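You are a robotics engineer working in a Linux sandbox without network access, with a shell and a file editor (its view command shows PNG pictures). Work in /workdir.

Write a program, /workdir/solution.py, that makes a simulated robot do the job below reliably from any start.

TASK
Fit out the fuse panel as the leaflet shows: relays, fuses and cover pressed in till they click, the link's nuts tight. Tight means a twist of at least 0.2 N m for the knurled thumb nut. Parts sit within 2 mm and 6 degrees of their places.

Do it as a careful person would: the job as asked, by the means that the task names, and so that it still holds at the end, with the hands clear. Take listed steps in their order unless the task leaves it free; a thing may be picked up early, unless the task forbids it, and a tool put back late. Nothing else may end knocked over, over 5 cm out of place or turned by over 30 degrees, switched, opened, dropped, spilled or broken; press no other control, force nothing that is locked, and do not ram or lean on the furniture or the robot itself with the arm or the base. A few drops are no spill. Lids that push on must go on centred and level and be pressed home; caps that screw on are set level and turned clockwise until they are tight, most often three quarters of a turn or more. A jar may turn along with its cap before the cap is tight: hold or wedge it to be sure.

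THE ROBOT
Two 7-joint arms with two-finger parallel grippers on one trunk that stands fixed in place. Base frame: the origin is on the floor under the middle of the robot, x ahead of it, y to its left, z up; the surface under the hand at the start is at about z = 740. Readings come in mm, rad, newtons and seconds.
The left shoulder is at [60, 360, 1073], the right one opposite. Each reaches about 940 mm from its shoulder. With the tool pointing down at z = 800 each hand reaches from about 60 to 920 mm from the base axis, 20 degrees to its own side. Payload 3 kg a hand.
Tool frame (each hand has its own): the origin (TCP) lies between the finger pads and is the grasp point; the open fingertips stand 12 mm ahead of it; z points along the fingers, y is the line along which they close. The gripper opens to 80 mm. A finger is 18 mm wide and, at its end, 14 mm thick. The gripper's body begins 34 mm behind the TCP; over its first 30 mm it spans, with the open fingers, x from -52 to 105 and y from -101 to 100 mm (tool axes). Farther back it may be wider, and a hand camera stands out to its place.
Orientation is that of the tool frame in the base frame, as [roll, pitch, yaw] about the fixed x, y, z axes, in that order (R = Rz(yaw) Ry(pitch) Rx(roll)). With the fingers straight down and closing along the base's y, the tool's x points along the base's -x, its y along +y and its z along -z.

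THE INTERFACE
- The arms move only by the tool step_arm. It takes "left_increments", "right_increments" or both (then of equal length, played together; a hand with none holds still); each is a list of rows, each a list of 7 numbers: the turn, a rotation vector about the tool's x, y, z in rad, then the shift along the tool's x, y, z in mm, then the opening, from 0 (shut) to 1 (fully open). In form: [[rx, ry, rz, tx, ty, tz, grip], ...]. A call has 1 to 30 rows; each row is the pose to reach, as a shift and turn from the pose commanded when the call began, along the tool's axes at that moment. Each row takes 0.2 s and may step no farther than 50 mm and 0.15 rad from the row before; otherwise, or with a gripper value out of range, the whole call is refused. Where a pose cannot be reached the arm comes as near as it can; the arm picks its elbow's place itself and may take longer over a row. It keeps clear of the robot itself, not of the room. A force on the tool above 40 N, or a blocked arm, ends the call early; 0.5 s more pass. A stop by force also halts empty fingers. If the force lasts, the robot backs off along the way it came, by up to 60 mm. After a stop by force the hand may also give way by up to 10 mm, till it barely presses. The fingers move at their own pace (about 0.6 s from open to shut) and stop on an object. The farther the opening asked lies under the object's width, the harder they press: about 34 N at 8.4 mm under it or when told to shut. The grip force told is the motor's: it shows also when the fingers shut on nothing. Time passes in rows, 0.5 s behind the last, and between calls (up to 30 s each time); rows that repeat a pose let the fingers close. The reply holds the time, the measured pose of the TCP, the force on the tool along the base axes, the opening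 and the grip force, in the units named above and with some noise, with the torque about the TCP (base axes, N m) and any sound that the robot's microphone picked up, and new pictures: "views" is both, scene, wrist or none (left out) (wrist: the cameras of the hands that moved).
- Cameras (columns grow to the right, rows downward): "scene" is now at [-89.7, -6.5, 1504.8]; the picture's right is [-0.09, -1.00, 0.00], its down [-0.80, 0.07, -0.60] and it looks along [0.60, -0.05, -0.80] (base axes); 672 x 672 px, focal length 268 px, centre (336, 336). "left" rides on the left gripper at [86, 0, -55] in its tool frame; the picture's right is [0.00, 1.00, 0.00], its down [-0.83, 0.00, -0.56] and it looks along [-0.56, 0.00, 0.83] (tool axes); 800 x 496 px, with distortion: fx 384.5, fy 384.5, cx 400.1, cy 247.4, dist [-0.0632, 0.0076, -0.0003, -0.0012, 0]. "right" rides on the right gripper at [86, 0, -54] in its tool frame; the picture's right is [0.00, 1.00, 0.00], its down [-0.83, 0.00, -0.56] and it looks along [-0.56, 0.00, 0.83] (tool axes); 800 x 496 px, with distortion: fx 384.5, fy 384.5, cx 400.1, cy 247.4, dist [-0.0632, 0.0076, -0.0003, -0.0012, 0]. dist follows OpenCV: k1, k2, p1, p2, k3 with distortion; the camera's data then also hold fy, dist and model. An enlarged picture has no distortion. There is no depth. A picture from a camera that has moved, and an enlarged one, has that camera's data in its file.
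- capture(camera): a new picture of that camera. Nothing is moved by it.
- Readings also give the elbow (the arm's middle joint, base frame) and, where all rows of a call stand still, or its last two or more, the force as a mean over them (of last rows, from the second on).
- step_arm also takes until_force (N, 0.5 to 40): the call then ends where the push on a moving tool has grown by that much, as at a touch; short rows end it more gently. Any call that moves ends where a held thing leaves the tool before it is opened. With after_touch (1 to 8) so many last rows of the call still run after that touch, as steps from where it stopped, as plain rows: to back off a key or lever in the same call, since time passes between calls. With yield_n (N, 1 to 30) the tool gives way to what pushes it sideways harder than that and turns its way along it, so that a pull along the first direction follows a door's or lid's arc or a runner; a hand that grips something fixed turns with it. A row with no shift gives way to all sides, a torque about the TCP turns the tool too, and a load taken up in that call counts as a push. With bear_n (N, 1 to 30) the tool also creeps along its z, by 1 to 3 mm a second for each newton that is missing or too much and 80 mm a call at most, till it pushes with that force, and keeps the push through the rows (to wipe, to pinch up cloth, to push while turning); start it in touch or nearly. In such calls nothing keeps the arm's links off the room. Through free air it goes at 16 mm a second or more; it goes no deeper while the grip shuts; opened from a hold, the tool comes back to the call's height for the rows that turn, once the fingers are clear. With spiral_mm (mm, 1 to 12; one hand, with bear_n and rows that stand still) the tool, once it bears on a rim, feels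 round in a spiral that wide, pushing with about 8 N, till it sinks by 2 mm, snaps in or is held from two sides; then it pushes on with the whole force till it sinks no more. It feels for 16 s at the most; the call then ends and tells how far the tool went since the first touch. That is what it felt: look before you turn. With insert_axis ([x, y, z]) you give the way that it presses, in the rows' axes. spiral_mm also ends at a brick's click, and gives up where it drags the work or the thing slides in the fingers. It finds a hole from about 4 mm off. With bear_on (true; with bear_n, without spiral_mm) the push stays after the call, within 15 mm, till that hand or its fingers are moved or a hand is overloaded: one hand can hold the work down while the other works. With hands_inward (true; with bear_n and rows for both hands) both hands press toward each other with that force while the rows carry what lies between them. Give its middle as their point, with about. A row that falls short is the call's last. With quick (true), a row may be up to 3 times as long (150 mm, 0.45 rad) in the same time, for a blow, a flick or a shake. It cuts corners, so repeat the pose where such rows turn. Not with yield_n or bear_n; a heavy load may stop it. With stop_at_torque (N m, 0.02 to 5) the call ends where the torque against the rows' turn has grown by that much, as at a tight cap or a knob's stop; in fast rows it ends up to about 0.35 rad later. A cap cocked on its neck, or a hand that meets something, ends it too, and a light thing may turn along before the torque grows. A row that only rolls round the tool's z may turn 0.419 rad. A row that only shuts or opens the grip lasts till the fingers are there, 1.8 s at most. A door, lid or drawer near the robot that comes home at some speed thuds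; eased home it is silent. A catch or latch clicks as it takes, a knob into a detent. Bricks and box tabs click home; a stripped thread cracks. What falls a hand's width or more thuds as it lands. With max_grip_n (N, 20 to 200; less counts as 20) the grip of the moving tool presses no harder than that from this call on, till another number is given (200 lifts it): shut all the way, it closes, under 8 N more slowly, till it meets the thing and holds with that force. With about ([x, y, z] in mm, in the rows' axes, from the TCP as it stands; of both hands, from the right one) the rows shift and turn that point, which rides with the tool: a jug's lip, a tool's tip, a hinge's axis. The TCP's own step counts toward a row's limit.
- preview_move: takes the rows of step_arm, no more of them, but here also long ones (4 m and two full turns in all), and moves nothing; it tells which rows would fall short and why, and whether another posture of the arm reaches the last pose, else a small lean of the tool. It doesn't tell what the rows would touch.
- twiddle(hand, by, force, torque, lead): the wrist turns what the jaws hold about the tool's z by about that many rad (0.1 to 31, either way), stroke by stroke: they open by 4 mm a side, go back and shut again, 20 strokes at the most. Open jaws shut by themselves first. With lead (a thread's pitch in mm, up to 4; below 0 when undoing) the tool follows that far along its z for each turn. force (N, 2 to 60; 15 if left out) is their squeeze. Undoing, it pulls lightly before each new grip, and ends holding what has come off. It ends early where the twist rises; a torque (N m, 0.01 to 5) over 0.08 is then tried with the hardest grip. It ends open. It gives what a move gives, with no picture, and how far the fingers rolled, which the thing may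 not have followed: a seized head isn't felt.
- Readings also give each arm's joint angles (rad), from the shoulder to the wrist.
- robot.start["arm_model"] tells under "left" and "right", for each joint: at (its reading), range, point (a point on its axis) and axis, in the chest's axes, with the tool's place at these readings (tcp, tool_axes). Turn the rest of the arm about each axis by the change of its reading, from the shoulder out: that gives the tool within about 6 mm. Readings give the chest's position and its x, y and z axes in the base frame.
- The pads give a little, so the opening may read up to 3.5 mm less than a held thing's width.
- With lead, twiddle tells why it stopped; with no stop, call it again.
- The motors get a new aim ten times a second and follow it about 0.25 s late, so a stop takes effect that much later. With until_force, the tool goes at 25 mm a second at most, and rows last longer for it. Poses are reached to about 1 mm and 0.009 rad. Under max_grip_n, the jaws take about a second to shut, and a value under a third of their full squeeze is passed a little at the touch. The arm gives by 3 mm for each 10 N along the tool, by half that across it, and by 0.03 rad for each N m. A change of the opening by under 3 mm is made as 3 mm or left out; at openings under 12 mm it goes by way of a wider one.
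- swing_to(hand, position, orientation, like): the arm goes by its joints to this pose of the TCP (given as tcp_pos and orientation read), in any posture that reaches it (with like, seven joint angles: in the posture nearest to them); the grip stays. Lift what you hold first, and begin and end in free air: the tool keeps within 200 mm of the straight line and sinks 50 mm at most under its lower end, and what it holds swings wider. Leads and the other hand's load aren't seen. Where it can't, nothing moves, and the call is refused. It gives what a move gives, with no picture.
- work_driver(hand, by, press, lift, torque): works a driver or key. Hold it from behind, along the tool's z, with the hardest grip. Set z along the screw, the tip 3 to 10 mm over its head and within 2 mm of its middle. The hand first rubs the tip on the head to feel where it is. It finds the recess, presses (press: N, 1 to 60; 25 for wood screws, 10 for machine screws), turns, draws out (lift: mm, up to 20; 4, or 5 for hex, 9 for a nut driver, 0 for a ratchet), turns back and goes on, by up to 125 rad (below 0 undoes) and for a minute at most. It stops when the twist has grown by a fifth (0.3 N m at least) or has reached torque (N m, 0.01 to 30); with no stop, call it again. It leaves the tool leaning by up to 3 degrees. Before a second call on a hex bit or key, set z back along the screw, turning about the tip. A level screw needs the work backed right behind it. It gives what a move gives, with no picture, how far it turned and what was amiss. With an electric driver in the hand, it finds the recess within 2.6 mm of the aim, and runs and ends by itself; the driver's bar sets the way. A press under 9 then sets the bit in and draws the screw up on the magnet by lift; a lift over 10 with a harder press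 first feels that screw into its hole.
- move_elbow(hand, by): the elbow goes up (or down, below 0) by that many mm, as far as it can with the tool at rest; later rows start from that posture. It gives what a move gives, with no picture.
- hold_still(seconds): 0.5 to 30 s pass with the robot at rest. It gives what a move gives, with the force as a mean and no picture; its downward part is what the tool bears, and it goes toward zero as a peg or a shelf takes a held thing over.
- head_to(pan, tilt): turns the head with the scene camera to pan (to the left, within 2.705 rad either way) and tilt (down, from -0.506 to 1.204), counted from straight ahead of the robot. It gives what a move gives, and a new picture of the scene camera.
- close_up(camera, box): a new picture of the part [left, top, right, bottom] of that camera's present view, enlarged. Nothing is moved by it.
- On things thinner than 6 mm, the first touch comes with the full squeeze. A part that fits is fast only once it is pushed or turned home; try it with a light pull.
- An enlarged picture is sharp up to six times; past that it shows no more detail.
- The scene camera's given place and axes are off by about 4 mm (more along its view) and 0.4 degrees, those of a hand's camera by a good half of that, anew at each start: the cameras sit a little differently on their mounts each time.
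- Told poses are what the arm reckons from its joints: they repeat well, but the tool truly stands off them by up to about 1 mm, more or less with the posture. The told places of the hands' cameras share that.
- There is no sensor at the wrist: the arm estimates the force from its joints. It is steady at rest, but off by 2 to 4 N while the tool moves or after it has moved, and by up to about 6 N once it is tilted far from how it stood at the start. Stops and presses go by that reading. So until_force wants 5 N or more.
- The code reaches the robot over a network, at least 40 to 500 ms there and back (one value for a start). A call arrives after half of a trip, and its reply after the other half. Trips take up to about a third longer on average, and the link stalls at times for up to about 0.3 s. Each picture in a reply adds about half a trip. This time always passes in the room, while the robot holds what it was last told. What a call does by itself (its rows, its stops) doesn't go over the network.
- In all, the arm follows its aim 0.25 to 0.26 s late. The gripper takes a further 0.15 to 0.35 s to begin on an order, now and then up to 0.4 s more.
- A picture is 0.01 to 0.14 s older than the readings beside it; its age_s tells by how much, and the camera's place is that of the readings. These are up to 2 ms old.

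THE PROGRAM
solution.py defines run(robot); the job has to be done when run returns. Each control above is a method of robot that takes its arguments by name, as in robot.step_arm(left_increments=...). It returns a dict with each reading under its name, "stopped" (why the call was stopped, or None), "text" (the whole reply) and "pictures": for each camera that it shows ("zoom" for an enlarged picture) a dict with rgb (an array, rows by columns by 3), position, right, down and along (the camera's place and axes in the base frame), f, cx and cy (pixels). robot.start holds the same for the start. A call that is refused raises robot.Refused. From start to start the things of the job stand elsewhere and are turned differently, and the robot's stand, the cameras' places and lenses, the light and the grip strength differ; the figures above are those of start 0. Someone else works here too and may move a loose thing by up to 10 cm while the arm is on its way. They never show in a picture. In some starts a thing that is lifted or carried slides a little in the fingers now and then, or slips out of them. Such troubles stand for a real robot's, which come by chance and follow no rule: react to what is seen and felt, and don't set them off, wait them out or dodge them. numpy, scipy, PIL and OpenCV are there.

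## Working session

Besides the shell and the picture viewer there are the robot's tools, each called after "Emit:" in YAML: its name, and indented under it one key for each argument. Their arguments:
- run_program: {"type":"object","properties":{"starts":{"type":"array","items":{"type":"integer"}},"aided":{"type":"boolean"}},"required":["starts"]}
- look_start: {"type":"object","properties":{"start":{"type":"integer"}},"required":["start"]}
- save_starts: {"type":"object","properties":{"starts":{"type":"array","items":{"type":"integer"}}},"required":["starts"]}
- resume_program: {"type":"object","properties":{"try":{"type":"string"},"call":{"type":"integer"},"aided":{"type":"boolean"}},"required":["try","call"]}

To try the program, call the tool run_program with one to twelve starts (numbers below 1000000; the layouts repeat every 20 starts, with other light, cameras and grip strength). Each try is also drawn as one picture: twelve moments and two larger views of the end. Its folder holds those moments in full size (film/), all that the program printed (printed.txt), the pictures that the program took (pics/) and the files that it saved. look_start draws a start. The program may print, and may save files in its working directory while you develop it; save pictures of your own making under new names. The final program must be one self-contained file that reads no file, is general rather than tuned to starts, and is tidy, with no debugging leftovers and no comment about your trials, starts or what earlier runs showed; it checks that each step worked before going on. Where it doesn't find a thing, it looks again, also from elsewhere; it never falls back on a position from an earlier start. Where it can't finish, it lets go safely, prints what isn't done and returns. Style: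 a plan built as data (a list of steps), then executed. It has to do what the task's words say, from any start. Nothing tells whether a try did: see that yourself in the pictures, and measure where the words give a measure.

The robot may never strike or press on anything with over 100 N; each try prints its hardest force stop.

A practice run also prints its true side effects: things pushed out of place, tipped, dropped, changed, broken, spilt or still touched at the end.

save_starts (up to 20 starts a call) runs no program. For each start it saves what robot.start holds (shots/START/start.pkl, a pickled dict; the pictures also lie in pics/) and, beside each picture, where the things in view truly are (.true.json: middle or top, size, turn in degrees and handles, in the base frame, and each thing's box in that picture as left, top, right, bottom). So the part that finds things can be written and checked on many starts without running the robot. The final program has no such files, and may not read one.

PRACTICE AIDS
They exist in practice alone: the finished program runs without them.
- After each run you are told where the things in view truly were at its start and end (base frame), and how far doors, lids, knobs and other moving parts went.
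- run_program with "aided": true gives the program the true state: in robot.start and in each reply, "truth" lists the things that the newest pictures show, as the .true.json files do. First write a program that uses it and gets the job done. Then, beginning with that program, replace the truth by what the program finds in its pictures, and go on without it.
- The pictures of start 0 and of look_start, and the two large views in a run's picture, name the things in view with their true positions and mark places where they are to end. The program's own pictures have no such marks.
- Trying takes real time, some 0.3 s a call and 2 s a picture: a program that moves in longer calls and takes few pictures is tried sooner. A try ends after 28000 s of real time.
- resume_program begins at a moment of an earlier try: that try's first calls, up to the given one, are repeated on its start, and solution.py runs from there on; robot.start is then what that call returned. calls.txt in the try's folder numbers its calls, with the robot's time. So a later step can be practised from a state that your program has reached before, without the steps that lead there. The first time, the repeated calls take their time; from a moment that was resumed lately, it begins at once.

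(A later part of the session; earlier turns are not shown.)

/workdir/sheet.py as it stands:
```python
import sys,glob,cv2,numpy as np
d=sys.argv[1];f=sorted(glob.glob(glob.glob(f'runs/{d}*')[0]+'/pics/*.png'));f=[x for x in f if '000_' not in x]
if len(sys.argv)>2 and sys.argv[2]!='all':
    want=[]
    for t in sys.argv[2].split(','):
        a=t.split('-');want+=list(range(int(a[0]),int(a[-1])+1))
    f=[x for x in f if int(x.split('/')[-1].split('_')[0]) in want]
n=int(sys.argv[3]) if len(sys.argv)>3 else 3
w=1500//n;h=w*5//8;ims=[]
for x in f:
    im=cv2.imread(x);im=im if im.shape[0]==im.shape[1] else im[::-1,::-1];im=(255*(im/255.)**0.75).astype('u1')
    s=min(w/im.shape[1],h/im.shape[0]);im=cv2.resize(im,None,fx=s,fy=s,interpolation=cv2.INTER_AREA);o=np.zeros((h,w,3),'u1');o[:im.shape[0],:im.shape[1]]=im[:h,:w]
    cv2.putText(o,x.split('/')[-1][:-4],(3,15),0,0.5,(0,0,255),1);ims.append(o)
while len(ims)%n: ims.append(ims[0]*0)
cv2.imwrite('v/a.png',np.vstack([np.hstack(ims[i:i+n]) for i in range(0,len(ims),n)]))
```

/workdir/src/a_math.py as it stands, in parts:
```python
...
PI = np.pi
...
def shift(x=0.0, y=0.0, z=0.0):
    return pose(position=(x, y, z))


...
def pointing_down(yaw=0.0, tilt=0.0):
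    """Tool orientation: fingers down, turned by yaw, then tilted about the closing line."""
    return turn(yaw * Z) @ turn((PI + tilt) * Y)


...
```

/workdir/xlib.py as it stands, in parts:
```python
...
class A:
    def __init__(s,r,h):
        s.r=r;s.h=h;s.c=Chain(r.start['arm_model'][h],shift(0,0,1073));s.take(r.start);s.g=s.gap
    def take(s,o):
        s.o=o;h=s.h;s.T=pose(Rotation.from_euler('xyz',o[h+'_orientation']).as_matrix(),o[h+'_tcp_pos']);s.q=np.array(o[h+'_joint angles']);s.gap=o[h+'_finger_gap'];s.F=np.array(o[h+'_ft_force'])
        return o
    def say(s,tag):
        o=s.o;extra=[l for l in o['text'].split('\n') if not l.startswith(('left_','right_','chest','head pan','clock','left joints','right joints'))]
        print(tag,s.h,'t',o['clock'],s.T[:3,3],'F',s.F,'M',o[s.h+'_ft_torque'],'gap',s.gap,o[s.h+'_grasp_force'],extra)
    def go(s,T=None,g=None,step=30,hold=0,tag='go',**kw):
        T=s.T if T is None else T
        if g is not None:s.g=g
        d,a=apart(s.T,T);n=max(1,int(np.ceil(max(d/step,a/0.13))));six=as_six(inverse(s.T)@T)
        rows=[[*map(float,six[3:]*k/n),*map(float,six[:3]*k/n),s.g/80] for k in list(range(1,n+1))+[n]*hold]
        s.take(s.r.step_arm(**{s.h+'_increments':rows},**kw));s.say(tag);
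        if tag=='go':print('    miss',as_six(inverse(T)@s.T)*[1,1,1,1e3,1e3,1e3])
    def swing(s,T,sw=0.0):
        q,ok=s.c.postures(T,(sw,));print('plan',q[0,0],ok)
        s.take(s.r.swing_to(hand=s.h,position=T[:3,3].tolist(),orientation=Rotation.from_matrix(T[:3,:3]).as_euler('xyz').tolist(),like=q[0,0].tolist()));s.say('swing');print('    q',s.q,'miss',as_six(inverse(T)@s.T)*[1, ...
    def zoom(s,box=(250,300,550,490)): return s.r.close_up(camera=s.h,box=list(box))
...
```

```bash
cd /workdir && grep -v "^    \|^plan\|^swing" runs/007_start0/printed.txt | cut -c1-420 | sed 's/M \[[^]]*\]//' | head -170; python sheet.py 007 all 5
```

```text
go left t 4.0 [ 502.4  245.7 1017. ] F [0.7 0.1 0.1]  gap 38.0 0.1 []
go left t 9.2 [619.9 202.7 782.7] F [0.3 1.9 0.8]  gap 38.0 0.1 []
shut left t 10.5 [619.8 202.8 782.8] F [0.4 1.9 0.7]  gap 28.2 33.9 []
go left t 11.9 [619.2 203.7 842.6] F [ 2.   2.  -0.9]  gap 28.2 34.1 []
go left t 15.1 [601.5 -41.7 804.4] F [0.4 1.1 1.6]  gap 28.2 34.4 []
go left t 16.1 [602.4 -41.9 804.8] F [0.6 1.1 2.2]  gap 28.2 34.1 []
down left t 19.1 [602.9 -42.  791.5] F [ 1.1  1.8 -1.4]  gap 28.2 34.0 ["stopped in row 9 (left hand): the force on the tool changed by as much as was asked; the commanded pose now lies on the row's line, as far along as the tool got"]
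push left t 20.5 [602.6 -42.  791.8] F [3.1 1.7 1.3]  gap 28.2 34.3 []
push left t 21.9 [602.8 -42.1 791.5] F [0.1 3.2 4.9]  gap 28.2 34.4 []
push left t 23.2 [602.6 -42.1 791. ] F [1.9 3.1 5.5]  gap 28.2 34.3 []
push left t 24.6 [603.1 -42.1 790.6] F [-0.7  4.2  7.7]  gap 28.2 33.6 []
push left t 26.0 [603.1 -42.1 790.3] F [0.3 4.2 9.7]  gap 28.2 34.0 []
push left t 27.3 [602.9 -42.1 789.6] F [ 0.2  4.7 11.5]  gap 28.2 34.0 []
push left t 28.7 [603.  -42.1 789.2] F [-0.6  5.6 13.5]  gap 28.2 34.2 []
push left t 30.1 [603.3 -42.2 788.6] F [-1.8  6.2 16. ]  gap 28.2 34.2 []
push left t 31.4 [603.3 -42.2 788.6] F [-3.2  7.  18.5]  gap 28.2 34.2 []
push left t 32.8 [603.3 -42.2 788.5] F [-4.6  8.2 22.4]  gap 28.2 34.4 []
push left t 34.2 [603.2 -42.3 788.5] F [-5.7  8.8 24.5]  gap 28.2 34.5 []
push left t 35.5 [603.2 -42.4 788.5] F [-6.4  9.3 26.2]  gap 28.2 34.2 []
push left t 36.9 [602.7 -43.  788.1] F [-8.7 10.  29.8]  gap 28.2 33.3 []
push left t 38.3 [602.5 -43.1 787.8] F [-9.2  9.6 31.8]  gap 28.2 33.6 []
push left t 39.8 [602.4 -43.1 787.7] F [-10.2  10.7  34.1]  gap 28.5 34.0 []
open left t 42.3 [602.3 -43.1 787.6] F [0.6 2.3 2. ]  gap 38.5 0.0 []
go left t 43.7 [602.9 -42.1 830.7] F [0.2 3.  0.1]  gap 38.5 0.0 []
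go left t 45.1 [603.4 -41.7 830.8] F [ 0.   3.2 -0.3]  gap 38.5 0.1 []
go left t 49.3 [550.2 152.6 783. ] F [1.5 0.2 1.8]  gap 38.5 0.0 []
shut left t 50.7 [550.2 152.5 783.2] F [1.5 0.  1.8]  gap 28.2 34.1 []
go left t 51.9 [549.7 153.1 842.8] F [ 2.7  1.6 -1.7]  gap 28.2 34.4 []
go left t 55.8 [602.4 -88.7 805.2] F [-0.4  0.7  0.5]  gap 28.2 33.7 []
go left t 56.8 [602.3 -87.9 803.7] F [ 0.7 -0.1  0.8]  gap 28.2 34.4 []
down left t 59.7 [602.  -88.7 791.9] F [ 1.6 -1.  -2.6]  gap 28.2 34.5 ["stopped in row 9 (left hand): the force on the tool changed by as much as was asked; the commanded pose now lies on the row's line, as far along as the tool got"]
push left t 61.1 [601.9 -88.6 792.3] F [-0.2  0.2  0.3]  gap 28.2 34.3 []
push left t 62.5 [602.  -88.7 791.9] F [-0.1  1.1  3.9]  gap 28.2 34.2 []
push left t 63.9 [602.  -88.5 791.9] F [ 0.5 -0.4  5.1]  gap 28.2 33.8 []
push left t 65.3 [602.4 -88.8 791.2] F [-0.1 -0.2  7. ]  gap 28.2 34.1 []
push left t 66.7 [602.5 -88.9 790.9] F [-0.2  1.7  8.8]  gap 28.2 34.2 []
push left t 68.1 [602.4 -88.7 790.4] F [-0.5  0.8 10.6]  gap 28.2 33.7 []
push left t 69.5 [602.5 -88.7 789.9] F [-1.4  1.7 12.6]  gap 28.2 33.8 []
push left t 70.9 [603.  -88.8 789.2] F [-1.9  2.6 13.9]  gap 28.2 33.8 []
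push left t 72.2 [603.2 -88.9 788.9] F [-2.7  4.6 15.8]  gap 28.2 34.3 []
push left t 73.6 [603.1 -88.9 788.8] F [-4.6  4.5 19.5]  gap 28.2 34.0 []
push left t 75.0 [603.1 -88.9 788.8] F [-5.4  5.1 21.3]  gap 28.2 34.2 []
push left t 76.4 [602.9 -89.2 788.8] F [-6.2  5.4 23.2]  gap 28.2 33.8 []
push left t 77.8 [602.2 -90.2 787.9] F [-6.7  4.8 25.2]  gap 28.2 34.3 []
push left t 79.2 [602.2 -90.3 787.7] F [-7.7  5.6 27.2]  gap 28.2 34.1 []
push left t 80.6 [602.1 -90.6 786.9] F [-9.5  6.5 30.2]  gap 28.5 33.8 []
push left t 82.0 [602.6 -90.7 783.4] F [-7.5  2.5 25.4]  gap 28.2 34.1 ['heard: snap']
push left t 83.4 [602.6 -90.7 783.4] F [-9.6  2.1 28. ]  gap 28.2 34.1 []
push left t 84.8 [602.7 -90.7 783.4] F [-10.4   2.7  29.8]  gap 28.2 34.3 []
push left t 86.1 [602.7 -90.8 783.3] F [-11.8   4.   33.4]  gap 28.2 33.9 []
open left t 88.7 [602.7 -90.7 783.7] F [-0.7 -1.7  0.1]  gap 38.2 0.1 []
go left t 90.1 [601.6 -88.3 824.6] F [ 1.7  2.7 -0.7]  gap 38.2 0.1 []
go right t 95.1 [ 480.1 -300.   950.2] F [-1.2 -0.5  1.5]  gap 29.8 0.1 []
go right t 99.3 [ 516.8 -286.9  761.9] F [-0.7 -0.6  0.8]  gap 29.8 0.0 []
shut right t 100.6 [ 516.9 -287.   761.9] F [-1.   0.2  0.1]  gap 18.0 33.6 []
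go right t 102.0 [ 516.9 -287.   821.6] F [-1.1 -1.7  1.7]  gap 18.0 34.5 []
go right t 105.4 [ 630.1 -177.3  791. ] F [-0.8  0.8  3.1]  gap 18.0 33.3 []
go right t 106.4 [ 629.8 -179.   790.8] F [-0.2 -0.9  2.3]  gap 18.0 33.6 []
down right t 109.7 [ 630.1 -177.8  776.8] F [-1.  -2.3  2.5]  gap 18.0 34.3 ["stopped in row 10 (right hand): the force on the tool changed by as much as was asked; the commanded pose now lies on the row's line, as far along as the tool got"]
push right t 111.1 [ 630.2 -177.7  776.8] F [-0.4 -2.1  4.1]  gap 18.0 34.8 []
push right t 112.5 [ 630.3 -177.7  776.8] F [-3.  -3.   9.3]  gap 18.0 34.0 []
push right t 113.8 [ 630.6 -177.5  776.8] F [-3.  -2.8  9.9]  gap 18.0 34.1 []
open right t 116.0 [ 630.4 -177.6  776.7] F [-0.3 -2.1  1.6]  gap 30.0 0.1 []
go right t 117.2 [ 630.  -178.5  831.6] F [ 0.8 -0.9  0.4]  gap 30.0 0.1 []
go right t 118.9 [ 630.3 -178.3  831.9] F [0.6 0.  0.7]  gap 36.0 0.1 []
go right t 123.8 [ 591.3 -319.2  771.6] F [0.2 0.5 2.7]  gap 36.0 0.0 []
shut right t 125.2 [ 591.3 -319.2  771.5] F [0.2 0.5 2.7]  gap 24.5 33.9 []
go right t 126.3 [ 591.2 -319.1  830.5] F [-1.4 -0.7  0.1]  gap 24.5 33.9 []
go right t 129.3 [ 660.4 -178.3  800.7] F [-1.1 -0.4  1.5]  gap 24.5 33.8 []
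go right t 130.3 [ 660.2 -177.5  800.2] F [-1.1 -0.6  1.3]  gap 24.5 34.1 []
down right t 133.1 [ 659.5 -178.1  795.3] F [-1.1 -1.3  2.1]  gap 24.5 33.6 ["stopped in row 8 (right hand): the force on the tool changed by as much as was asked; the commanded pose now lies on the row's line, as far along as the tool got"]
twiddle right t 196.6 [ 659.9 -178.   792.7] F [-2.1  0.6  0.3]  gap 38.8 0.0 ['fingers rolled: 17.628', 'strokes: 7']
clock: 196.6
left_tcp_pos: [480.1, 300.1, 950.0]
left_orientation: [3.142, 0.0, 2.64]
left_ft_force: [1.9, 0.4, -0.6]
left_mean force: [1.82, 0.46, -0.64]
left_ft_torque: [-0.05, 0.15, 0.02]
left_finger_gap: 38.2
left_grasp_force: 0.0
left_joint angles: [0.138, -0.175, 0.003, 2.618, 0.0, 0.698, -0.36]
left_elbow: [86.2, 356.2, 1399.0]
right_tcp_pos: [659.9, -178.0, 792.7]
right_orientation: [3.14, -0.016, 1.208]
right_ft_force: [-2.1, 0.6, 0.3]
right_mean force: [-2.11, 0.84, 0.3]
right_ft_torque: [0.0, -0.15, -0.02]
right_finger_gap: 38.8
right_grasp_force: 0.0
right_joint angles: [0.621, 0.688, -0.333, 1.897, 0.389, 0.609, 1.972]
right_elbow: [288.0, -230.0, 1268.0]
chest position: [-0.0, -0.2, 1073.0]
chest axes: [[1.0, 0.0, 0.0], [0.0, 1.0, 0.0], [0.0, 0.0, 1.0]]
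head pan, tilt: [-0.087, 0.929]
fingers rolled: 17.628
strokes: 7
twiddle right t 258.8 [ 659.4 -178.1  791.6] F [ 1.4 -1.6  2.2]  gap 39.0 0.1 ['fingers rolled: 15.708', 'strokes: 6']
clock: 258.8
left_tcp_pos: [480.1, 300.1, 950.0]
left_orientation: [3.142, 0.0, 2.64]
left_ft_force: [1.9, 1.6, -0.8]
left_mean force: [1.91, 1.62, -0.78]
left_ft_torque: [-0.09, 0.18, -0.04]
left_finger_gap: 38.2
left_grasp_force: 0.0
left_joint angles: [0.138, -0.175, 0.003, 2.618, 0.0, 0.698, -0.36]
left_elbow: [86.2, 356.2, 1399.0]
right_tcp_pos: [659.4, -178.1, 791.6]
right_orientation: [3.13, -0.025, 1.194]
right_ft_force: [1.4, -1.6, 2.2]
right_mean force: [1.49, -1.44, 2.09]
right_ft_torque: [0.23, 0.19, -0.04]
right_finger_gap: 39.0
right_grasp_force: 0.1
right_joint angles: [0.627, 0.686, -0.335, 1.908, 0.405, 0.586, 1.976]
right_elbow: [287.0, -229.2, 1268.0]
chest position: [-0.0, -0.2, 1073.0]
chest axes: [[1.0, 0.0, 0.0], [0.0, 1.0, 0.0], [0.0, 0.0, 1.0]]
head pan, tilt: [-0.087, 0.929]
fingers rolled: 15.708
strokes: 6
twiddle right t 302.6 [ 658.5 -179.   792.2] F [-0.5 -0.6  2. ]  gap 39.2 0.0 ['fingers rolled: 4.084', 'strokes: 5', 'stopped: the twist at the wrist rose to the torque asked for']
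clock: 302.6
left_tcp_pos: [480.1, 300.2, 950.0]
left_orientation: [3.142, 0.0, 2.64]
left_ft_force: [0.5, 2.5, -0.1]
left_mean force: [0.5, 2.51, 0.17]
left_ft_torque: [-0.25, 0.05, -0.02]
left_finger_gap: 38.2
left_grasp_force: 0.0
left_joint angles: [0.138, -0.175, 0.003, 2.618, 0.0, 0.698, -0.36]
left_elbow: [86.2, 356.2, 1399.0]
right_tcp_pos: [658.5, -179.0, 792.2]
right_orientation: [-3.13, 0.004, -1.07]
right_ft_force: [-0.5, -0.6, 2.0]
right_mean force: [-0.55, -0.44, 1.76]
right_ft_torque: [0.1, -0.03, 0.01]
right_finger_gap: 39.2
right_grasp_force: 0.0
right_joint angles: [-0.124, 0.709, 0.422, 1.897, -0.464, 0.621, -1.484]
right_elbow: [324.9, -359.0, 1264.1]
chest position: [-0.0, -0.2, 1073.0]
chest axes: [[1.0, 0.0, 0.0], [0.0, 1.0, 0.0], [0.0, 0.0, 1.0]]
head pan, tilt: [-0.087, 0.929]
fingers rolled: 4.084
strokes: 5
stopped: the twist at the wrist rose to the torque asked for
open right t 304.4 [ 658.5 -179.1  792.3] F [-0.3 -0.6  1.9]  gap 36.2 0.0 []
go right t 305.6 [ 658.8 -179.2  851.7] F [-0.4  0.3 -0.5]  gap 36.2 0.0 []
go right t 307.1 [ 658.7 -178.9  851.7] F [-0.6  0.   0.5]  gap 36.2 0.1 []
go right t 311.9 [ 493.8 -423.   770.8] F [-1.5  0.8  4.6]  gap 36.2 0.0 []
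shut right t 313.2 [ 493.8 -422.9  771. ] F [-0.8  0.7  4.7]  gap 24.8 33.8 []
go right t 314.7 [ 494.1 -422.8  830.7] F [ 1.3 -0.6  0. ]  gap 24.8 34.3 []
go right t 318.0 [ 600.6 -178.3  800.3] F [-0.3  1.4  0.7]  gap 24.8 34.3 []
go right t 318.9 [ 599.6 -178.6  799.6] F [-0.6  0.7  0.5]  gap 24.8 34.6 []
down right t 321.2 [ 599.4 -178.5  796.5] F [-0.5  1.2  0.4]  gap 24.8 34.0 ["stopped in row 5 (right hand): the force on the tool changed by as much as was asked; the commanded pose now lies on the row's line, as far along as the tool got"]
twiddle right t 384.9 [ 598.8 -178.4  794.4] F [ 0.  -1.1  0.9]  gap 39.0 0.0 ['fingers rolled: 17.802', 'strokes: 7']
clock: 384.9
left_tcp_pos: [480.0, 300.4, 950.1]
left_orientation: [3.142, 0.0, 2.64]
left_ft_force: [1.9, 0.6, -0.8]
left_mean force: [1.82, 0.85, -0.92]
left_ft_torque: [-0.17, 0.04, 0.03]
left_finger_gap: 38.2
left_grasp_force: 0.0
left_joint angles: [0.138, -0.175, 0.003, 2.618, 0.0, 0.698, -0.36]
left_elbow: [86.2, 356.2, 1399.0]
right_tcp_pos: [598.8, -178.4, 794.4]
right_orientation: [-3.138, -0.014, 1.037]
right_ft_force: [0.0, -1.1, 0.9]
```

View /workdir/v/a.png

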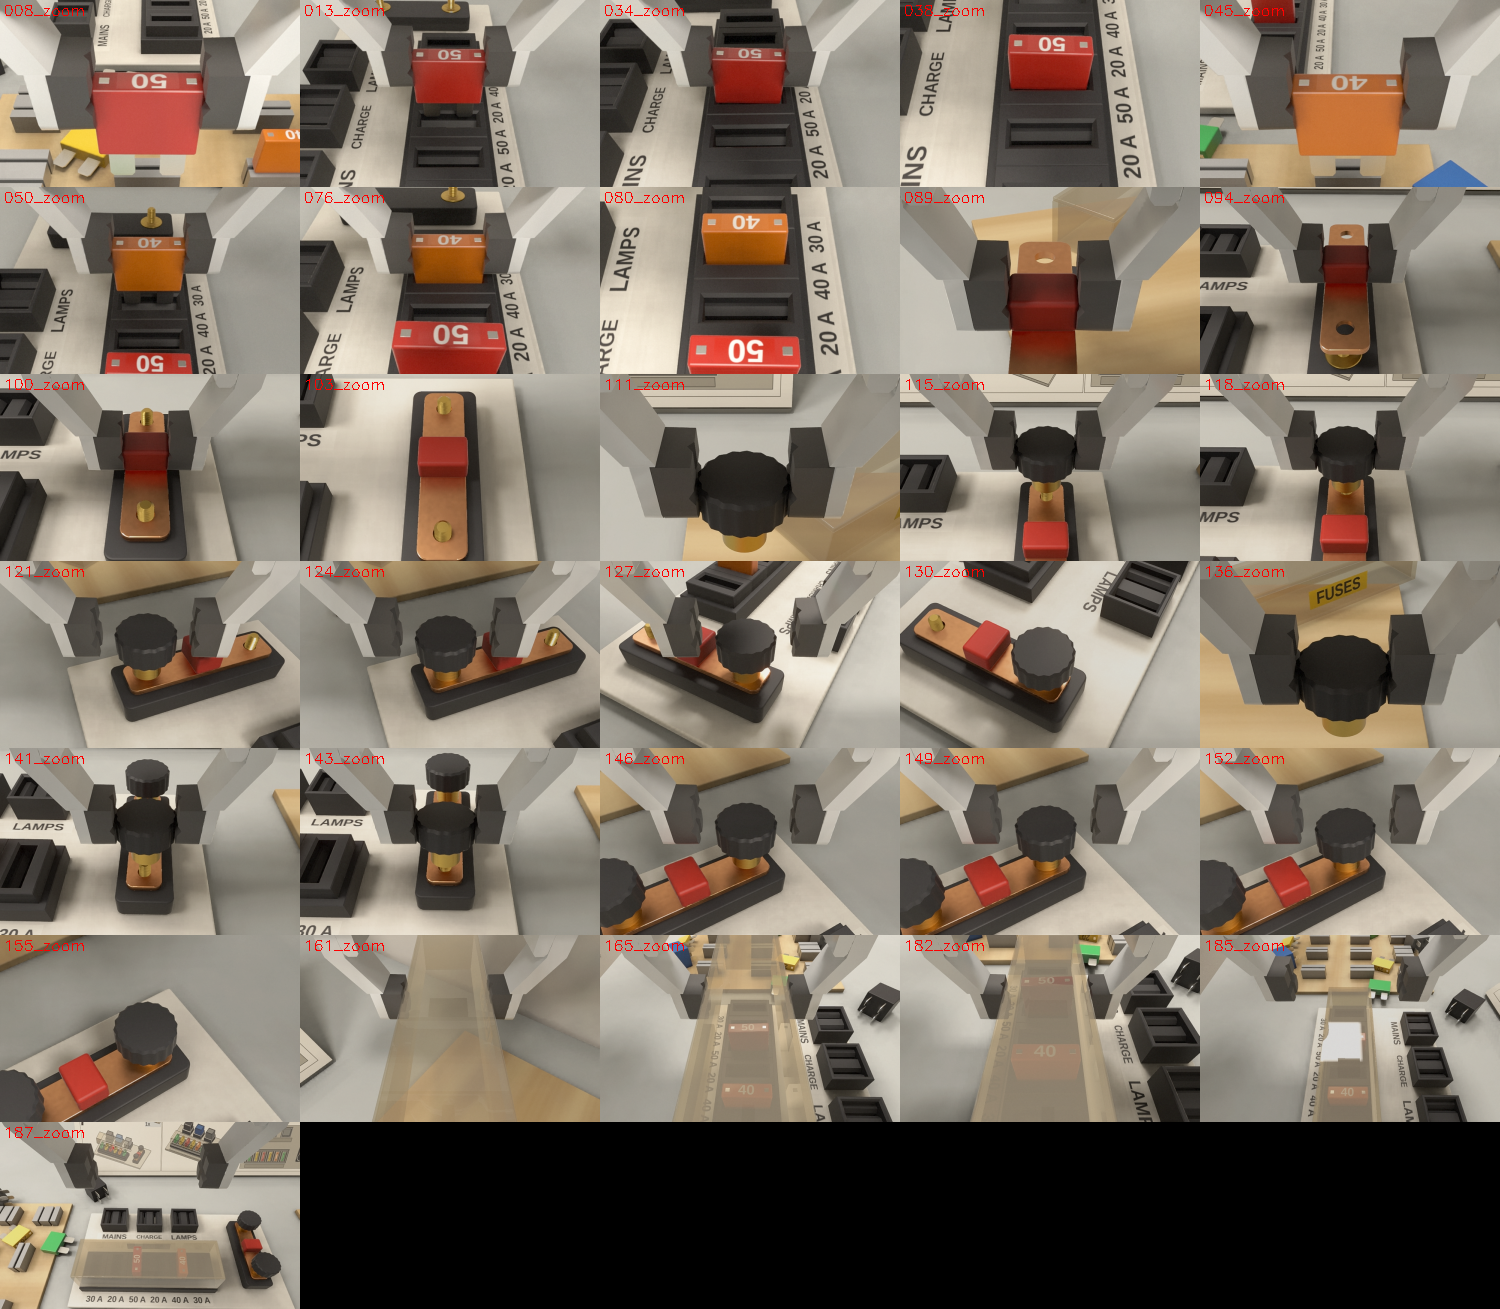

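```bash
cd /workdir && grep  "^twiddle\|^down right\|heard\|^shut right" runs/007_start0/printed.txt | cut -c1-300; cat runs/007_start0/calls.txt | sed -n '1,12p;100,135p' | cut -c1-200
```

```text
push left t 82.0 [602.6 -90.7 783.4] F [-7.5  2.5 25.4] M [0.18, 0.08, -0.08] gap 28.2 34.1 ['heard: snap']
shut right t 100.6 [ 516.9 -287.   761.9] F [-1.   0.2  0.1] M [0.02, -0.04, 0.05] gap 18.0 33.6 []
down right t 109.7 [ 630.1 -177.8  776.8] F [-1.  -2.3  2.5] M [0.33, 0.02, 0.13] gap 18.0 34.3 ["stopped in row 10 (right hand): the force on the tool changed by as much as was asked; the commanded pose now lies on the row's line, as far along as the tool got"]
shut right t 125.2 [ 591.3 -319.2  771.5] F [0.2 0.5 2.7] M [0.08, 0.13, 0.05] gap 24.5 33.9 []
down right t 133.1 [ 659.5 -178.1  795.3] F [-1.1 -1.3  2.1] M [0.23, -0.02, 0.13] gap 24.5 33.6 ["stopped in row 8 (right hand): the force on the tool changed by as much as was asked; the commanded pose now lies on the row's line, as far along as the tool got"]
twiddle right t 196.6 [ 659.9 -178.   792.7] F [-2.1  0.6  0.3] M [0.0, -0.15, -0.02] gap 38.8 0.0 ['fingers rolled: 17.628', 'strokes: 7']
twiddle right t 258.8 [ 659.4 -178.1  791.6] F [ 1.4 -1.6  2.2] M [0.23, 0.19, -0.04] gap 39.0 0.1 ['fingers rolled: 15.708', 'strokes: 6']
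twiddle right t 302.6 [ 658.5 -179.   792.2] F [-0.5 -0.6  2. ] M [0.1, -0.03, 0.01] gap 39.2 0.0 ['fingers rolled: 4.084', 'strokes: 5', 'stopped: the twist at the wrist rose to the torque asked for']
shut right t 313.2 [ 493.8 -422.9  771. ] F [-0.8  0.7  4.7] M [0.04, -0.09, 0.07] gap 24.8 33.8 []
down right t 321.2 [ 599.4 -178.5  796.5] F [-0.5  1.2  0.4] M [-0.03, -0.01, -0.09] gap 24.8 34.0 ["stopped in row 5 (right hand): the force on the tool changed by as much as was asked; the commanded pose now lies on the row's line, as far along as the tool got"]
twiddle right t 384.9 [ 598.8 -178.4  794.4] F [ 0.  -1.1  0.9] M [0.29, 0.0, -0.08] gap 39.0 0.0 ['fingers rolled: 17.802', 'strokes: 7']
twiddle right t 446.8 [ 598.1 -178.4  792.9] F [-0.5  0.7  1.6] M [0.03, -0.04, -0.03] gap 39.5 0.0 ['fingers rolled: 15.708', 'strokes: 6']
twiddle right t 507.8 [ 597.9 -178.   793.1] F [0.7 0.8 1.9] M [-0.06, -0.03, -0.02] gap 38.2 0.1 ['fingers rolled: 9.442', 'strokes: 7']
shut right t 519.8 [ 688.4 -404.8  772.8] F [-1.2 -0.8  1.1] M [0.14, -0.12, 0.04] gap 43.2 34.1 []
down right t 533.1 [602.1 -53.7 793.7] F [-3.1 -2.7  2.8] M [0.33, -0.36, -0.16] gap 43.2 33.9 ["stopped in row 17 (right hand): the force on the tool changed by as much as was asked; the commanded pose now lies on the row's line, as far along as the tool got"]
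1 1.9 s swing_to
2 4.0 s step_arm
3 7.0 s swing_to
4 9.2 s step_arm
5 10.5 s step_arm
6 11.9 s step_arm
7 12.2 s close_up
8 13.9 s swing_to
9 15.1 s step_arm
10 16.1 s step_arm
11 16.4 s close_up
12 19.1 s step_arm
100 259.0 s close_up
101 302.6 s twiddle
102 302.9 s close_up
103 304.4 s step_arm
104 305.6 s step_arm
105 305.9 s close_up
106 307.1 s step_arm
107 309.9 s swing_to
108 311.9 s step_arm
109 313.2 s step_arm
110 314.7 s step_arm
111 314.9 s close_up
112 316.8 s swing_to
113 318.0 s step_arm
114 318.9 s step_arm
115 319.2 s close_up
116 321.2 s step_arm
117 321.6 s close_up
118 384.9 s twiddle
119 385.2 s close_up
120 446.8 s twiddle
121 447.1 s close_up
122 507.8 s twiddle
123 508.0 s close_up
124 509.7 s step_arm
125 510.8 s step_arm
126 511.1 s close_up
127 512.6 s step_arm
128 515.4 s swing_to
129 517.8 s step_arm
130 519.8 s step_arm
131 521.1 s step_arm
132 521.4 s close_up
133 525.2 s swing_to
134 526.9 s step_arm
135 528.7 s step_arm
```

```bash
cd /workdir
sed -i "s/s.c=Chain(r.start\['arm_model'\]\[h\]/s.c=Chain((r.start.get('arm_model') or pickle.load(open('\/workdir\/shots\/0\/start.pkl','rb'))['arm_model'])[h]/" xlib.py
cat > e3.py <<'EOF'
def run(robot):
    print(list(robot.start))
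    L=A(robot,'left');L.g=0
    for k in range(3):
        L.take(robot.step_arm(left_increments=[[0,0,0,0,0,0,0]]*15,bear_n=30,yield_n=2));L.say('bear')
    L.go(g=38,tag='open');L.go(shift(z=60)@L.T);L.zoom((250,150,550,340))
EOF
cat src/a_math.py src/d_chain.py xlib.py e3.py > solution.py
```

```text
(no output)
```

Emit:
resume_program:
  try: "007_start0"
  call: 12
  aided: true

```text
start 0: the program ran to its end; ended at 35 s after 6 calls; force stops 0; side effects: none; picture: runs/008_start0/film.png
truly, at the start (base frame, mm): copper battery link middle [517.0, -287.0, 752.0], turned -106.0 degrees; black plug-in relay middle [742.0, 30.0, 752.0], turned 131.0 degrees; blue plug-in relay middle [505.0, 130.0, 758.0], turned -51.0 degrees; grey plug-in relay middle [716.0, 177.0, 758.0], turned -164.0 degrees; green blade fuse middle [642.0, 65.0, 750.0], turned -95.0 degrees; yellow blade fuse middle [497.0, 194.0, 750.0], turned 180.0 degrees; red blade fuse middle [620.0, 203.0, 764.0], turned -90.0 degrees; yellow blade fuse middle [655.0, 130.0, 750.0], turned 63.0 degrees; orange blade fuse middle [550.0, 153.0, 764.0], turned -90.0 degrees; green blade fuse middle [643.0, 236.0, 750.0], turned 101.0 degrees; knurled thumb nut middle [494.0, -423.0, 757.0], turned -173.0 degrees; knurled thumb nut middle [591.0, -319.0, 757.0], turned 115.0 degrees; clear fuse cover middle [689.0, -405.0, 761.0], turned -53.0 degrees; fuse rack board middle [610.0, 153.0, 750.0], turned -90.0 degrees; fuse panel plate middle [630.0, -90.0, 755.0], turned -90.0 degrees; link parts board middle [600.0, -376.0, 743.0], turned -89.0 degrees
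truly, at the end (base frame, mm): copper battery link middle [517.0, -287.0, 752.0], turned -106.0 degrees; black plug-in relay middle [742.0, 30.0, 752.0], turned 131.0 degrees; blue plug-in relay middle [505.0, 130.0, 758.0], turned -51.0 degrees; grey plug-in relay middle [716.0, 177.0, 758.0], turned -164.0 degrees; green blade fuse middle [642.0, 65.0, 750.0], turned -95.0 degrees; yellow blade fuse middle [497.0, 194.0, 750.0], turned 180.0 degrees; red blade fuse middle [602.0, -42.0, 766.0], turned -90.0 degrees; yellow blade fuse middle [655.0, 130.0, 750.0], turned 63.0 degrees; orange blade fuse middle [550.0, 153.0, 764.0], turned -90.0 degrees; green blade fuse middle [643.0, 236.0, 750.0], turned 101.0 degrees; knurled thumb nut middle [494.0, -423.0, 757.0], turned -173.0 degrees; knurled thumb nut middle [591.0, -319.0, 757.0], turned 115.0 degrees; clear fuse cover middle [689.0, -405.0, 761.0], turned -53.0 degrees; fuse panel plate middle [630.0, -90.0, 755.0], turned -90.0 degrees; fuse rack board middle [610.0, 153.0, 750.0], turned -90.0 degrees; link parts board middle [600.0, -376.0, 743.0], turned -89.0 degrees
['stopped', 'text', 'clock', 'left_tcp_pos', 'left_orientation', 'left_ft_force', 'left_ft_torque', 'left_finger_gap', 'left_grasp_force', 'left_joint angles', 'left_elbow', 'right_tcp_pos', 'right_orientation', 'right_ft_force', 'right_ft_torque', 'right_finger_gap', 'right_grasp_force', 'right_joint angles', 'right_elbow', "left joints allow a turn about the tool's z of", 'chest position', 'chest axes', 'head pan, tilt', 'stopped in row 9 (left hand)', 'truth', 'pictures', 'arm_model']
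bear left t 22.9 [602.2 -42.1 783.7] F [ 1.6  0.7 28.6] M [-0.22, 0.11, -0.03] gap 28.2 34.3 ['heard: snap']
bear left t 26.6 [602.2 -42.1 783.6] F [ 0.9  1.3 30.3] M [-0.2, 0.13, -0.02] gap 28.2 34.3 []
bear left t 30.5 [602.2 -42.1 783.6] F [ 0.5  3.3 31. ] M [-0.16, 0.13, -0.04] gap 28.2 34.8 []
open left t 32.7 [602.1 -42.2 783.9] F [1.1 2.5 1.6] M [-0.17, 0.09, 0.01] gap 38.2 0.0 []
go left t 34.1 [599.  -38.5 826.1] F [ 1.4  0.5 -0.6] M [-0.11, 0.25, -0.06] gap 38.2 0.1 []
    miss [ 3.75 -3.22 17.77 13.19  8.   -2.  ]
```

```bash
cd /workdir && cat > truth.py <<'EOF'
import json,glob
def truth(k):
    out={}
    L=[]
    for f in sorted(glob.glob(f'/workdir/shots/{k}/pics/*.true.json')):
        for t in json.load(open(f))['things']:
            key=(t['name'],tuple(t['centre']))
            if key not in out: out[key]=t
    return list(out.values())
if __name__=='__main__':
    for k in range(20):
        T=truth(k);p=[t for t in T if t['name']=='fuse panel plate'][0]
        print(k,'panel',p['centre'][:2],p['yaw'],end=' | ')
        for t in T:
            n=t['name']
            if any(w in n for w in('relay','blade','nut','cover','battery link')):
                s=n.split()[0][:3]+n.split()[-1][0].upper()
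                print(f"{s}({t['centre'][0]-p['centre'][0]:.0f},{t['centre'][1]-p['centre'][1]:.0f},{t['centre'][2]-740:.0f}|{t['yaw']:.0f},{t['tilt']})",end=' ')
        print()
EOF
python truth.py
```

```text
0 panel [630.0, -90.0] -90.0 | copL(-113,-197,12|-106,0) blaR(112,120,12|131,90) bluR(-125,220,18|-51,90) greR(86,267,18|-164,90) greF(12,155,10|-95,90) yelF(-133,284,10|180,108) redF(-10,293,24|-90,0) yelF(25,220,10|63,90) oraF(-80,243,24|-90,0) greF(13,326,10|101,90) knuN(-136,-333,17|-173,0) knuN(-39,-229,17|115,0) cleC(59,-315,21|-53,0) 
1 panel [680.0, -90.0] -90.0 | copL(-113,-353,12|171,7) blaR(114,143,12|100,90) bluR(8,200,18|4,90) greR(112,206,12|26,90) greF(15,244,10|105,90) yelF(-123,286,10|163,90) redF(-27,315,24|-86,0) yelF(-108,234,10|-163,90) oraF(-94,260,24|-86,0) greF(-75,186,10|-81,90) knuN(-137,-181,11|49,0) knuN(-16,-135,15|-31,152) cleC(111,-299,19|-78,6) Traceback (most recent call last):
  File "/workdir/truth.py", line 12, in <module>
    T=truth(k);p=[t for t in T if t['name']=='fuse panel plate'][0]
                 ~~~~~~~~~~~~~~~~~~~~~~~~~~~~~~~~~~~~~~~~~~~~~~~^^^
IndexError: list index out of range
```

```bash
cd /workdir && ls shots/2 shots/2/pics; python - <<'EOF'
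from truth import *
for k in range(20):
    T=truth(k);print(k,len(T),[t['name'] for t in T if 'panel' in t['name']], [ (t['name'][:4],t['centre'],t['yaw']) for t in T if 'relay' in t['name'] and t['tilt']<20])
EOF
```

```text
shots/2:
pics
start.pkl

shots/2/pics:
000_left.json
000_left.png
000_left.true.json
000_right.json
000_right.png
000_right.true.json
000_scene.json
000_scene.png
000_scene.true.json
0 16 ['fuse panel plate'] []
1 16 ['fuse panel plate'] []
2 16 [] []
3 16 [] []
4 16 [] []
5 16 ['fuse panel plate'] []
6 16 ['fuse panel plate'] [('blac', [688.0, -57.0, 766.0], -90.0)]
7 16 ['fuse panel plate'] [('blue', [782.0, 201.0, 766.0], -92.0)]
8 16 ['fuse panel plate'] []
9 16 ['fuse panel plate'] [('blue', [788.0, 213.0, 766.0], -90.0)]
10 16 ['fuse panel plate'] []
11 16 ['fuse panel leaflet'] [('blue', [688.0, 213.0, 766.0], -90.0)]
12 15 [] []
13 16 [] [('grey', [635.0, 136.0, 766.0], 90.0)]
14 16 ['fuse panel plate'] []
15 15 ['fuse panel plate'] []
16 16 ['fuse panel plate'] [('grey', [638.0, 153.0, 766.0], -90.0)]
17 16 ['fuse panel plate'] []
18 16 ['fuse panel plate'] []
19 16 ['fuse panel plate'] []
```

```bash
cd /workdir && python - <<'EOF'
from truth import *
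for t in truth(16): print(t['name'],t['centre'],t.get('yaw'),t.get('tilt'),t.get('foot_top_z'))
EOF
```

```text
copper battery link [564.0, -261.0, 752.0] 53.0 0 [746.0, 759.0]
black plug-in relay [700.0, 84.0, 752.0] 12.0 90 [740.0, 764.0]
blue plug-in relay [686.0, 223.0, 755.0] 157.0 90 [740.0, 770.0]
grey plug-in relay [638.0, 153.0, 766.0] -90.0 0 [747.0, 785.0]
green blade fuse [591.0, 236.0, 750.0] 84.0 90 [746.0, 755.0]
yellow blade fuse [494.0, 232.0, 750.0] 77.0 90 [746.0, 755.0]
red blade fuse [570.0, 203.0, 764.0] -90.0 0 [747.0, 782.0]
yellow blade fuse [611.0, 126.0, 750.0] 104.0 90 [746.0, 755.0]
orange blade fuse [433.0, 163.0, 745.0] -180.0 73 [736.0, 755.0]
green blade fuse [565.0, 61.0, 748.0] -90.0 81 [738.0, 759.0]
knurled thumb nut [480.0, -340.0, 757.0] 174.0 0 [746.0, 768.0]
knurled thumb nut [498.0, -482.0, 751.0] 99.0 180 [740.0, 762.0]
clear fuse cover [659.0, -394.0, 761.0] -7.0 0 [746.0, 775.0]
link parts board [555.0, -348.0, 743.0] -93.0 0 [740.0, 746.0]
fuse rack board [560.0, 153.0, 750.0] -90.0 0 [740.0, 760.0]
fuse panel plate [580.0, -90.0, 755.0] -90.0 0 [740.0, 770.0]
```

```bash
cd /workdir && cat > e4.py <<'EOF'
def bear(A_,n,rows=15,**kw):
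    A_.take(A_.r.step_arm(**{A_.h+'_increments':[[0,0,0,0,0,0,A_.g/80]]*rows},bear_n=n,**kw));A_.say('bear%d'%n)
def run(robot):
    L=A(robot,'left');R=A(robot,'right')
    R.swing(shift(400,-300,950)@pointing_down(0.5))
    for h in (L,R):
        h.zoom((160,290,640,496));h.zoom((160,330,320,496));h.zoom((480,330,640,496))
    G=shift(638,153,785+12-12)@pointing_down(0)
    L.go(g=38);L.swing(shift(z=60)@G);L.go(G,step=10);L.go(g=0,tag='shut');L.go(shift(z=60)@G);L.zoom()
    G=shift(628+1,-102+1.2,740+25+38+2)@pointing_down(0)
    L.swing(shift(z=40)@G);L.go(G);L.zoom((200,200,600,490))
    L.go(shift(z=-25)@G,step=2,until_force=7,tag='down')
    bear(L,12,8,yield_n=2);bear(L,20,8,yield_n=2);bear(L,25,8,yield_n=2);bear(L,30,10,yield_n=2);L.zoom((200,200,600,490))
    bear(L,1,10,yield_n=2)
    L.go(shift(z=4)@L.T,step=1,tag='pull',hold=2);bear(L,1,8,yield_n=2)
    L.go(g=38,tag='open');L.go(shift(z=60)@L.T);L.zoom((250,150,550,340))
    L.go(g=0);L.go(shift(z=-70)@L.T,step=5,until_force=7,tag='down');bear(L,30,10,yield_n=2);L.go(shift(z=80)@L.T)
    L.swing(shift(480,300,950)@pointing_down(-0.5))
    G=shift(659,-394,775+12-14)@pointing_down(np.radians(-7))
    R.go(g=58);R.swing(shift(z=60)@G);R.go(G,step=10);R.go(g=0,tag='shut');R.go(shift(z=60)@G);R.zoom((100,150,700,490))
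    G=shift(552+1,-54+1,740+55+29-2)@pointing_down(PI/2)
    R.swing(shift(z=30)@G);R.go(G);R.zoom((100,150,700,490))
    R.go(shift(z=-45)@G,step=2,until_force=7,tag='down')
    bear(R,12,8,yield_n=2);bear(R,20,8,yield_n=2);bear(R,25,8,yield_n=2);bear(R,30,10,yield_n=2);R.zoom((100,150,700,490))
    bear(R,1,10,yield_n=2)
    R.go(shift(z=3)@R.T,step=1,tag='pull',hold=2);bear(R,1,8,yield_n=2)
    R.go(g=58,tag='open');R.go(shift(z=80)@R.T);R.zoom((100,100,700,470))
    R.swing(shift(550,-54,900)@pointing_down(0));R.zoom((100,100,700,470))
EOF
cat src/a_math.py src/d_chain.py xlib.py e4.py > solution.py
```

```text
(no output)
```

Emit:
run_program:
  starts: [16]
  aided: true

```text
start 16: the program ran to its end; ended at 92 s after 56 calls; force stops 0; side effects: none; picture: runs/009_start16/film.png
truly, at the start (base frame, mm): copper battery link middle [564.0, -261.0, 752.0], turned 53.0 degrees; black plug-in relay middle [700.0, 84.0, 752.0], turned 12.0 degrees; blue plug-in relay middle [686.0, 223.0, 755.0], turned 157.0 degrees; grey plug-in relay middle [638.0, 153.0, 766.0], turned -90.0 degrees; green blade fuse middle [591.0, 236.0, 750.0], turned 84.0 degrees; yellow blade fuse middle [494.0, 232.0, 750.0], turned 77.0 degrees; red blade fuse middle [570.0, 203.0, 764.0], turned -90.0 degrees; yellow blade fuse middle [611.0, 126.0, 750.0], turned 104.0 degrees; orange blade fuse middle [433.0, 163.0, 745.0], turned -180.0 degrees; green blade fuse middle [565.0, 61.0, 748.0], turned -90.0 degrees; knurled thumb nut middle [480.0, -340.0, 757.0], turned 174.0 degrees; knurled thumb nut middle [498.0, -482.0, 751.0], turned 99.0 degrees; clear fuse cover middle [659.0, -394.0, 761.0], turned -7.0 degrees; link parts board middle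 [555.0, -348.0, 743.0], turned -93.0 degrees; fuse rack board middle [560.0, 153.0, 750.0], turned -90.0 degrees; fuse panel plate middle [580.0, -90.0, 755.0], turned -90.0 degrees
truly, at the end (base frame, mm): copper battery link middle [564.0, -261.0, 752.0], turned 53.0 degrees; black plug-in relay middle [700.0, 84.0, 752.0], turned 12.0 degrees; blue plug-in relay middle [686.0, 223.0, 755.0], turned 157.0 degrees; grey plug-in relay middle [628.0, -101.0, 772.0], turned -90.0 degrees; green blade fuse middle [591.0, 236.0, 750.0], turned 87.0 degrees; yellow blade fuse middle [494.0, 232.0, 750.0], turned 78.0 degrees; red blade fuse middle [570.0, 203.0, 764.0], turned -90.0 degrees; yellow blade fuse middle [611.0, 126.0, 750.0], turned 110.0 degrees; orange blade fuse middle [433.0, 163.0, 745.0], turned -180.0 degrees; green blade fuse middle [565.0, 61.0, 748.0], turned -90.0 degrees; knurled thumb nut middle [480.0, -340.0, 757.0], turned 174.0 degrees; knurled thumb nut middle [498.0, -482.0, 751.0], turned 99.0 degrees; clear fuse cover middle [552.0, -54.0, 774.0], turned 90.0 degrees; fuse panel plate middle [580.0, -90.0, 755.0], turned -90.0 degrees; fuse rack board middle [560.0, 153.0, 750.0], turned -90.0 degrees; fuse panel leaflet middle [841.0, -111.0, 873.0], turned -87.0 degrees
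 [0.12, 0.18, -0.06] gap 58.1 0.1 []
    miss [-0.43 -0.46 -0.3  -1.19  2.   -0.  ]
plan [-0.06  0.51  0.    2.03 -0.    0.6   0.07] [[ True]]
swing right t 54.7 [ 659.3 -393.9  833.1] F [0.7 0.4 0.5] M [-0.09, 0.2, 0.0] gap 58.1 0.1 []
    q [-0.05  0.51 -0.01  2.03  0.01  0.6   0.06] miss [-0.29  0.14 -0.1  -0.59 -2.    1.42]
go right t 56.8 [ 658.8 -393.7  773.2] F [1.3 0.3 2.3] M [-0.03, 0.15, 0.09] gap 58.1 0.0 []
    miss [ 0.24  0.27 -0.2  -0.59 -4.   -0.58]
shut right t 58.6 [ 658.4 -394.4  772.9] F [2.2 0.  1.5] M [-0.02, 0.27, -0.01] gap 43.2 38.6 []
go right t 60.0 [ 658.6 -393.8  832.4] F [ 1.1  1.  -1.8] M [-0.08, 0.06, 0.02] gap 43.2 39.2 []
    miss [ 0.42  0.15  0.6  -0.59  2.   -1.58]
plan [ 0.56  0.43  0.    2.11 -0.    0.61 -1.01] [[ True]]
swing right t 62.7 [552.9 -53.  852.1] F [ 1.4 -1.2 -0.6] M [0.04, 0.11, 0.01] gap 43.2 38.7 []
    q [ 0.55  0.42  0.01  2.11 -0.01  0.61 -1.  ] miss [ 0.    0.1  -0.1   1.58  3.    5.2 ]
go right t 63.8 [552.8 -53.1 821.3] F [ 1.7 -0.6  0.5] M [-0.01, 0.21, 0.1] gap 43.2 38.9 []
    miss [ 0.1   0.2   0.7   1.59 -3.   -3.79]
down right t 68.4 [553.4 -53.2 793.6] F [1.1 0.2 1. ] M [0.08, 0.26, 0.04] gap 43.2 39.0 ["stopped in row 17 (right hand): the force on the tool changed by as much as was asked; the commanded pose now lies on the row's line, as far along as the tool got"]
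bear12 right t 70.7 [552.2 -53.9 787.1] F [-2.  -2.1 10.9] M [0.08, -0.01, 0.05] gap 43.2 39.0 []
bear20 right t 73.0 [552.1 -54.3 786.2] F [ 1.1 -0.6 19.5] M [0.12, 0.16, 0.06] gap 43.2 38.7 ['heard: snap']
bear25 right t 75.4 [552.1 -54.3 786.2] F [-0.2 -0.1 25.7] M [0.1, 0.22, 0.05] gap 43.2 39.0 []
bear30 right t 78.1 [552.1 -54.3 786.2] F [ 0.7 -0.9 29.1] M [0.02, 0.26, 0.06] gap 43.2 39.0 []
bear1 right t 81.2 [552.1 -54.3 786.2] F [-1.2  0.4  2.3] M [0.11, 0.3, 0.03] gap 43.2 38.8 []
pull right t 83.1 [552.1 -54.3 786.2] F [-0.4  2.2 -5.7] M [0.16, 0.24, 0.03] gap 43.2 39.1 []
bear1 right t 85.4 [552.1 -54.3 786.2] F [2.  0.2 1.2] M [0.12, 0.34, 0.05] gap 43.2 38.7 []
open right t 86.7 [552.  -54.3 786.1] F [1.  0.3 0.7] M [0.07, 0.19, 0.02] gap 58.1 0.0 []
go right t 88.1 [551.9 -54.7 866.1] F [ 0.8  0.5 -1.3] M [-0.02, 0.01, -0.07] gap 58.1 0.0 []
    miss [0.4 0.1 0.  0.  0.  0. ]
plan [ 0.56  0.32  0.    2.12 -0.    0.7   0.56] [[ True]]
swing right t 91.5 [550.  -53.8 900.2] F [ 1.5  0.  -0.4] M [0.07, 0.01, -0.2] gap 58.1 0.0 []
    q [ 0.57  0.32 -0.01  2.12  0.    0.7   0.56] miss [ 0.   0.2 -0.2  1.6 -4.   3.6]
```

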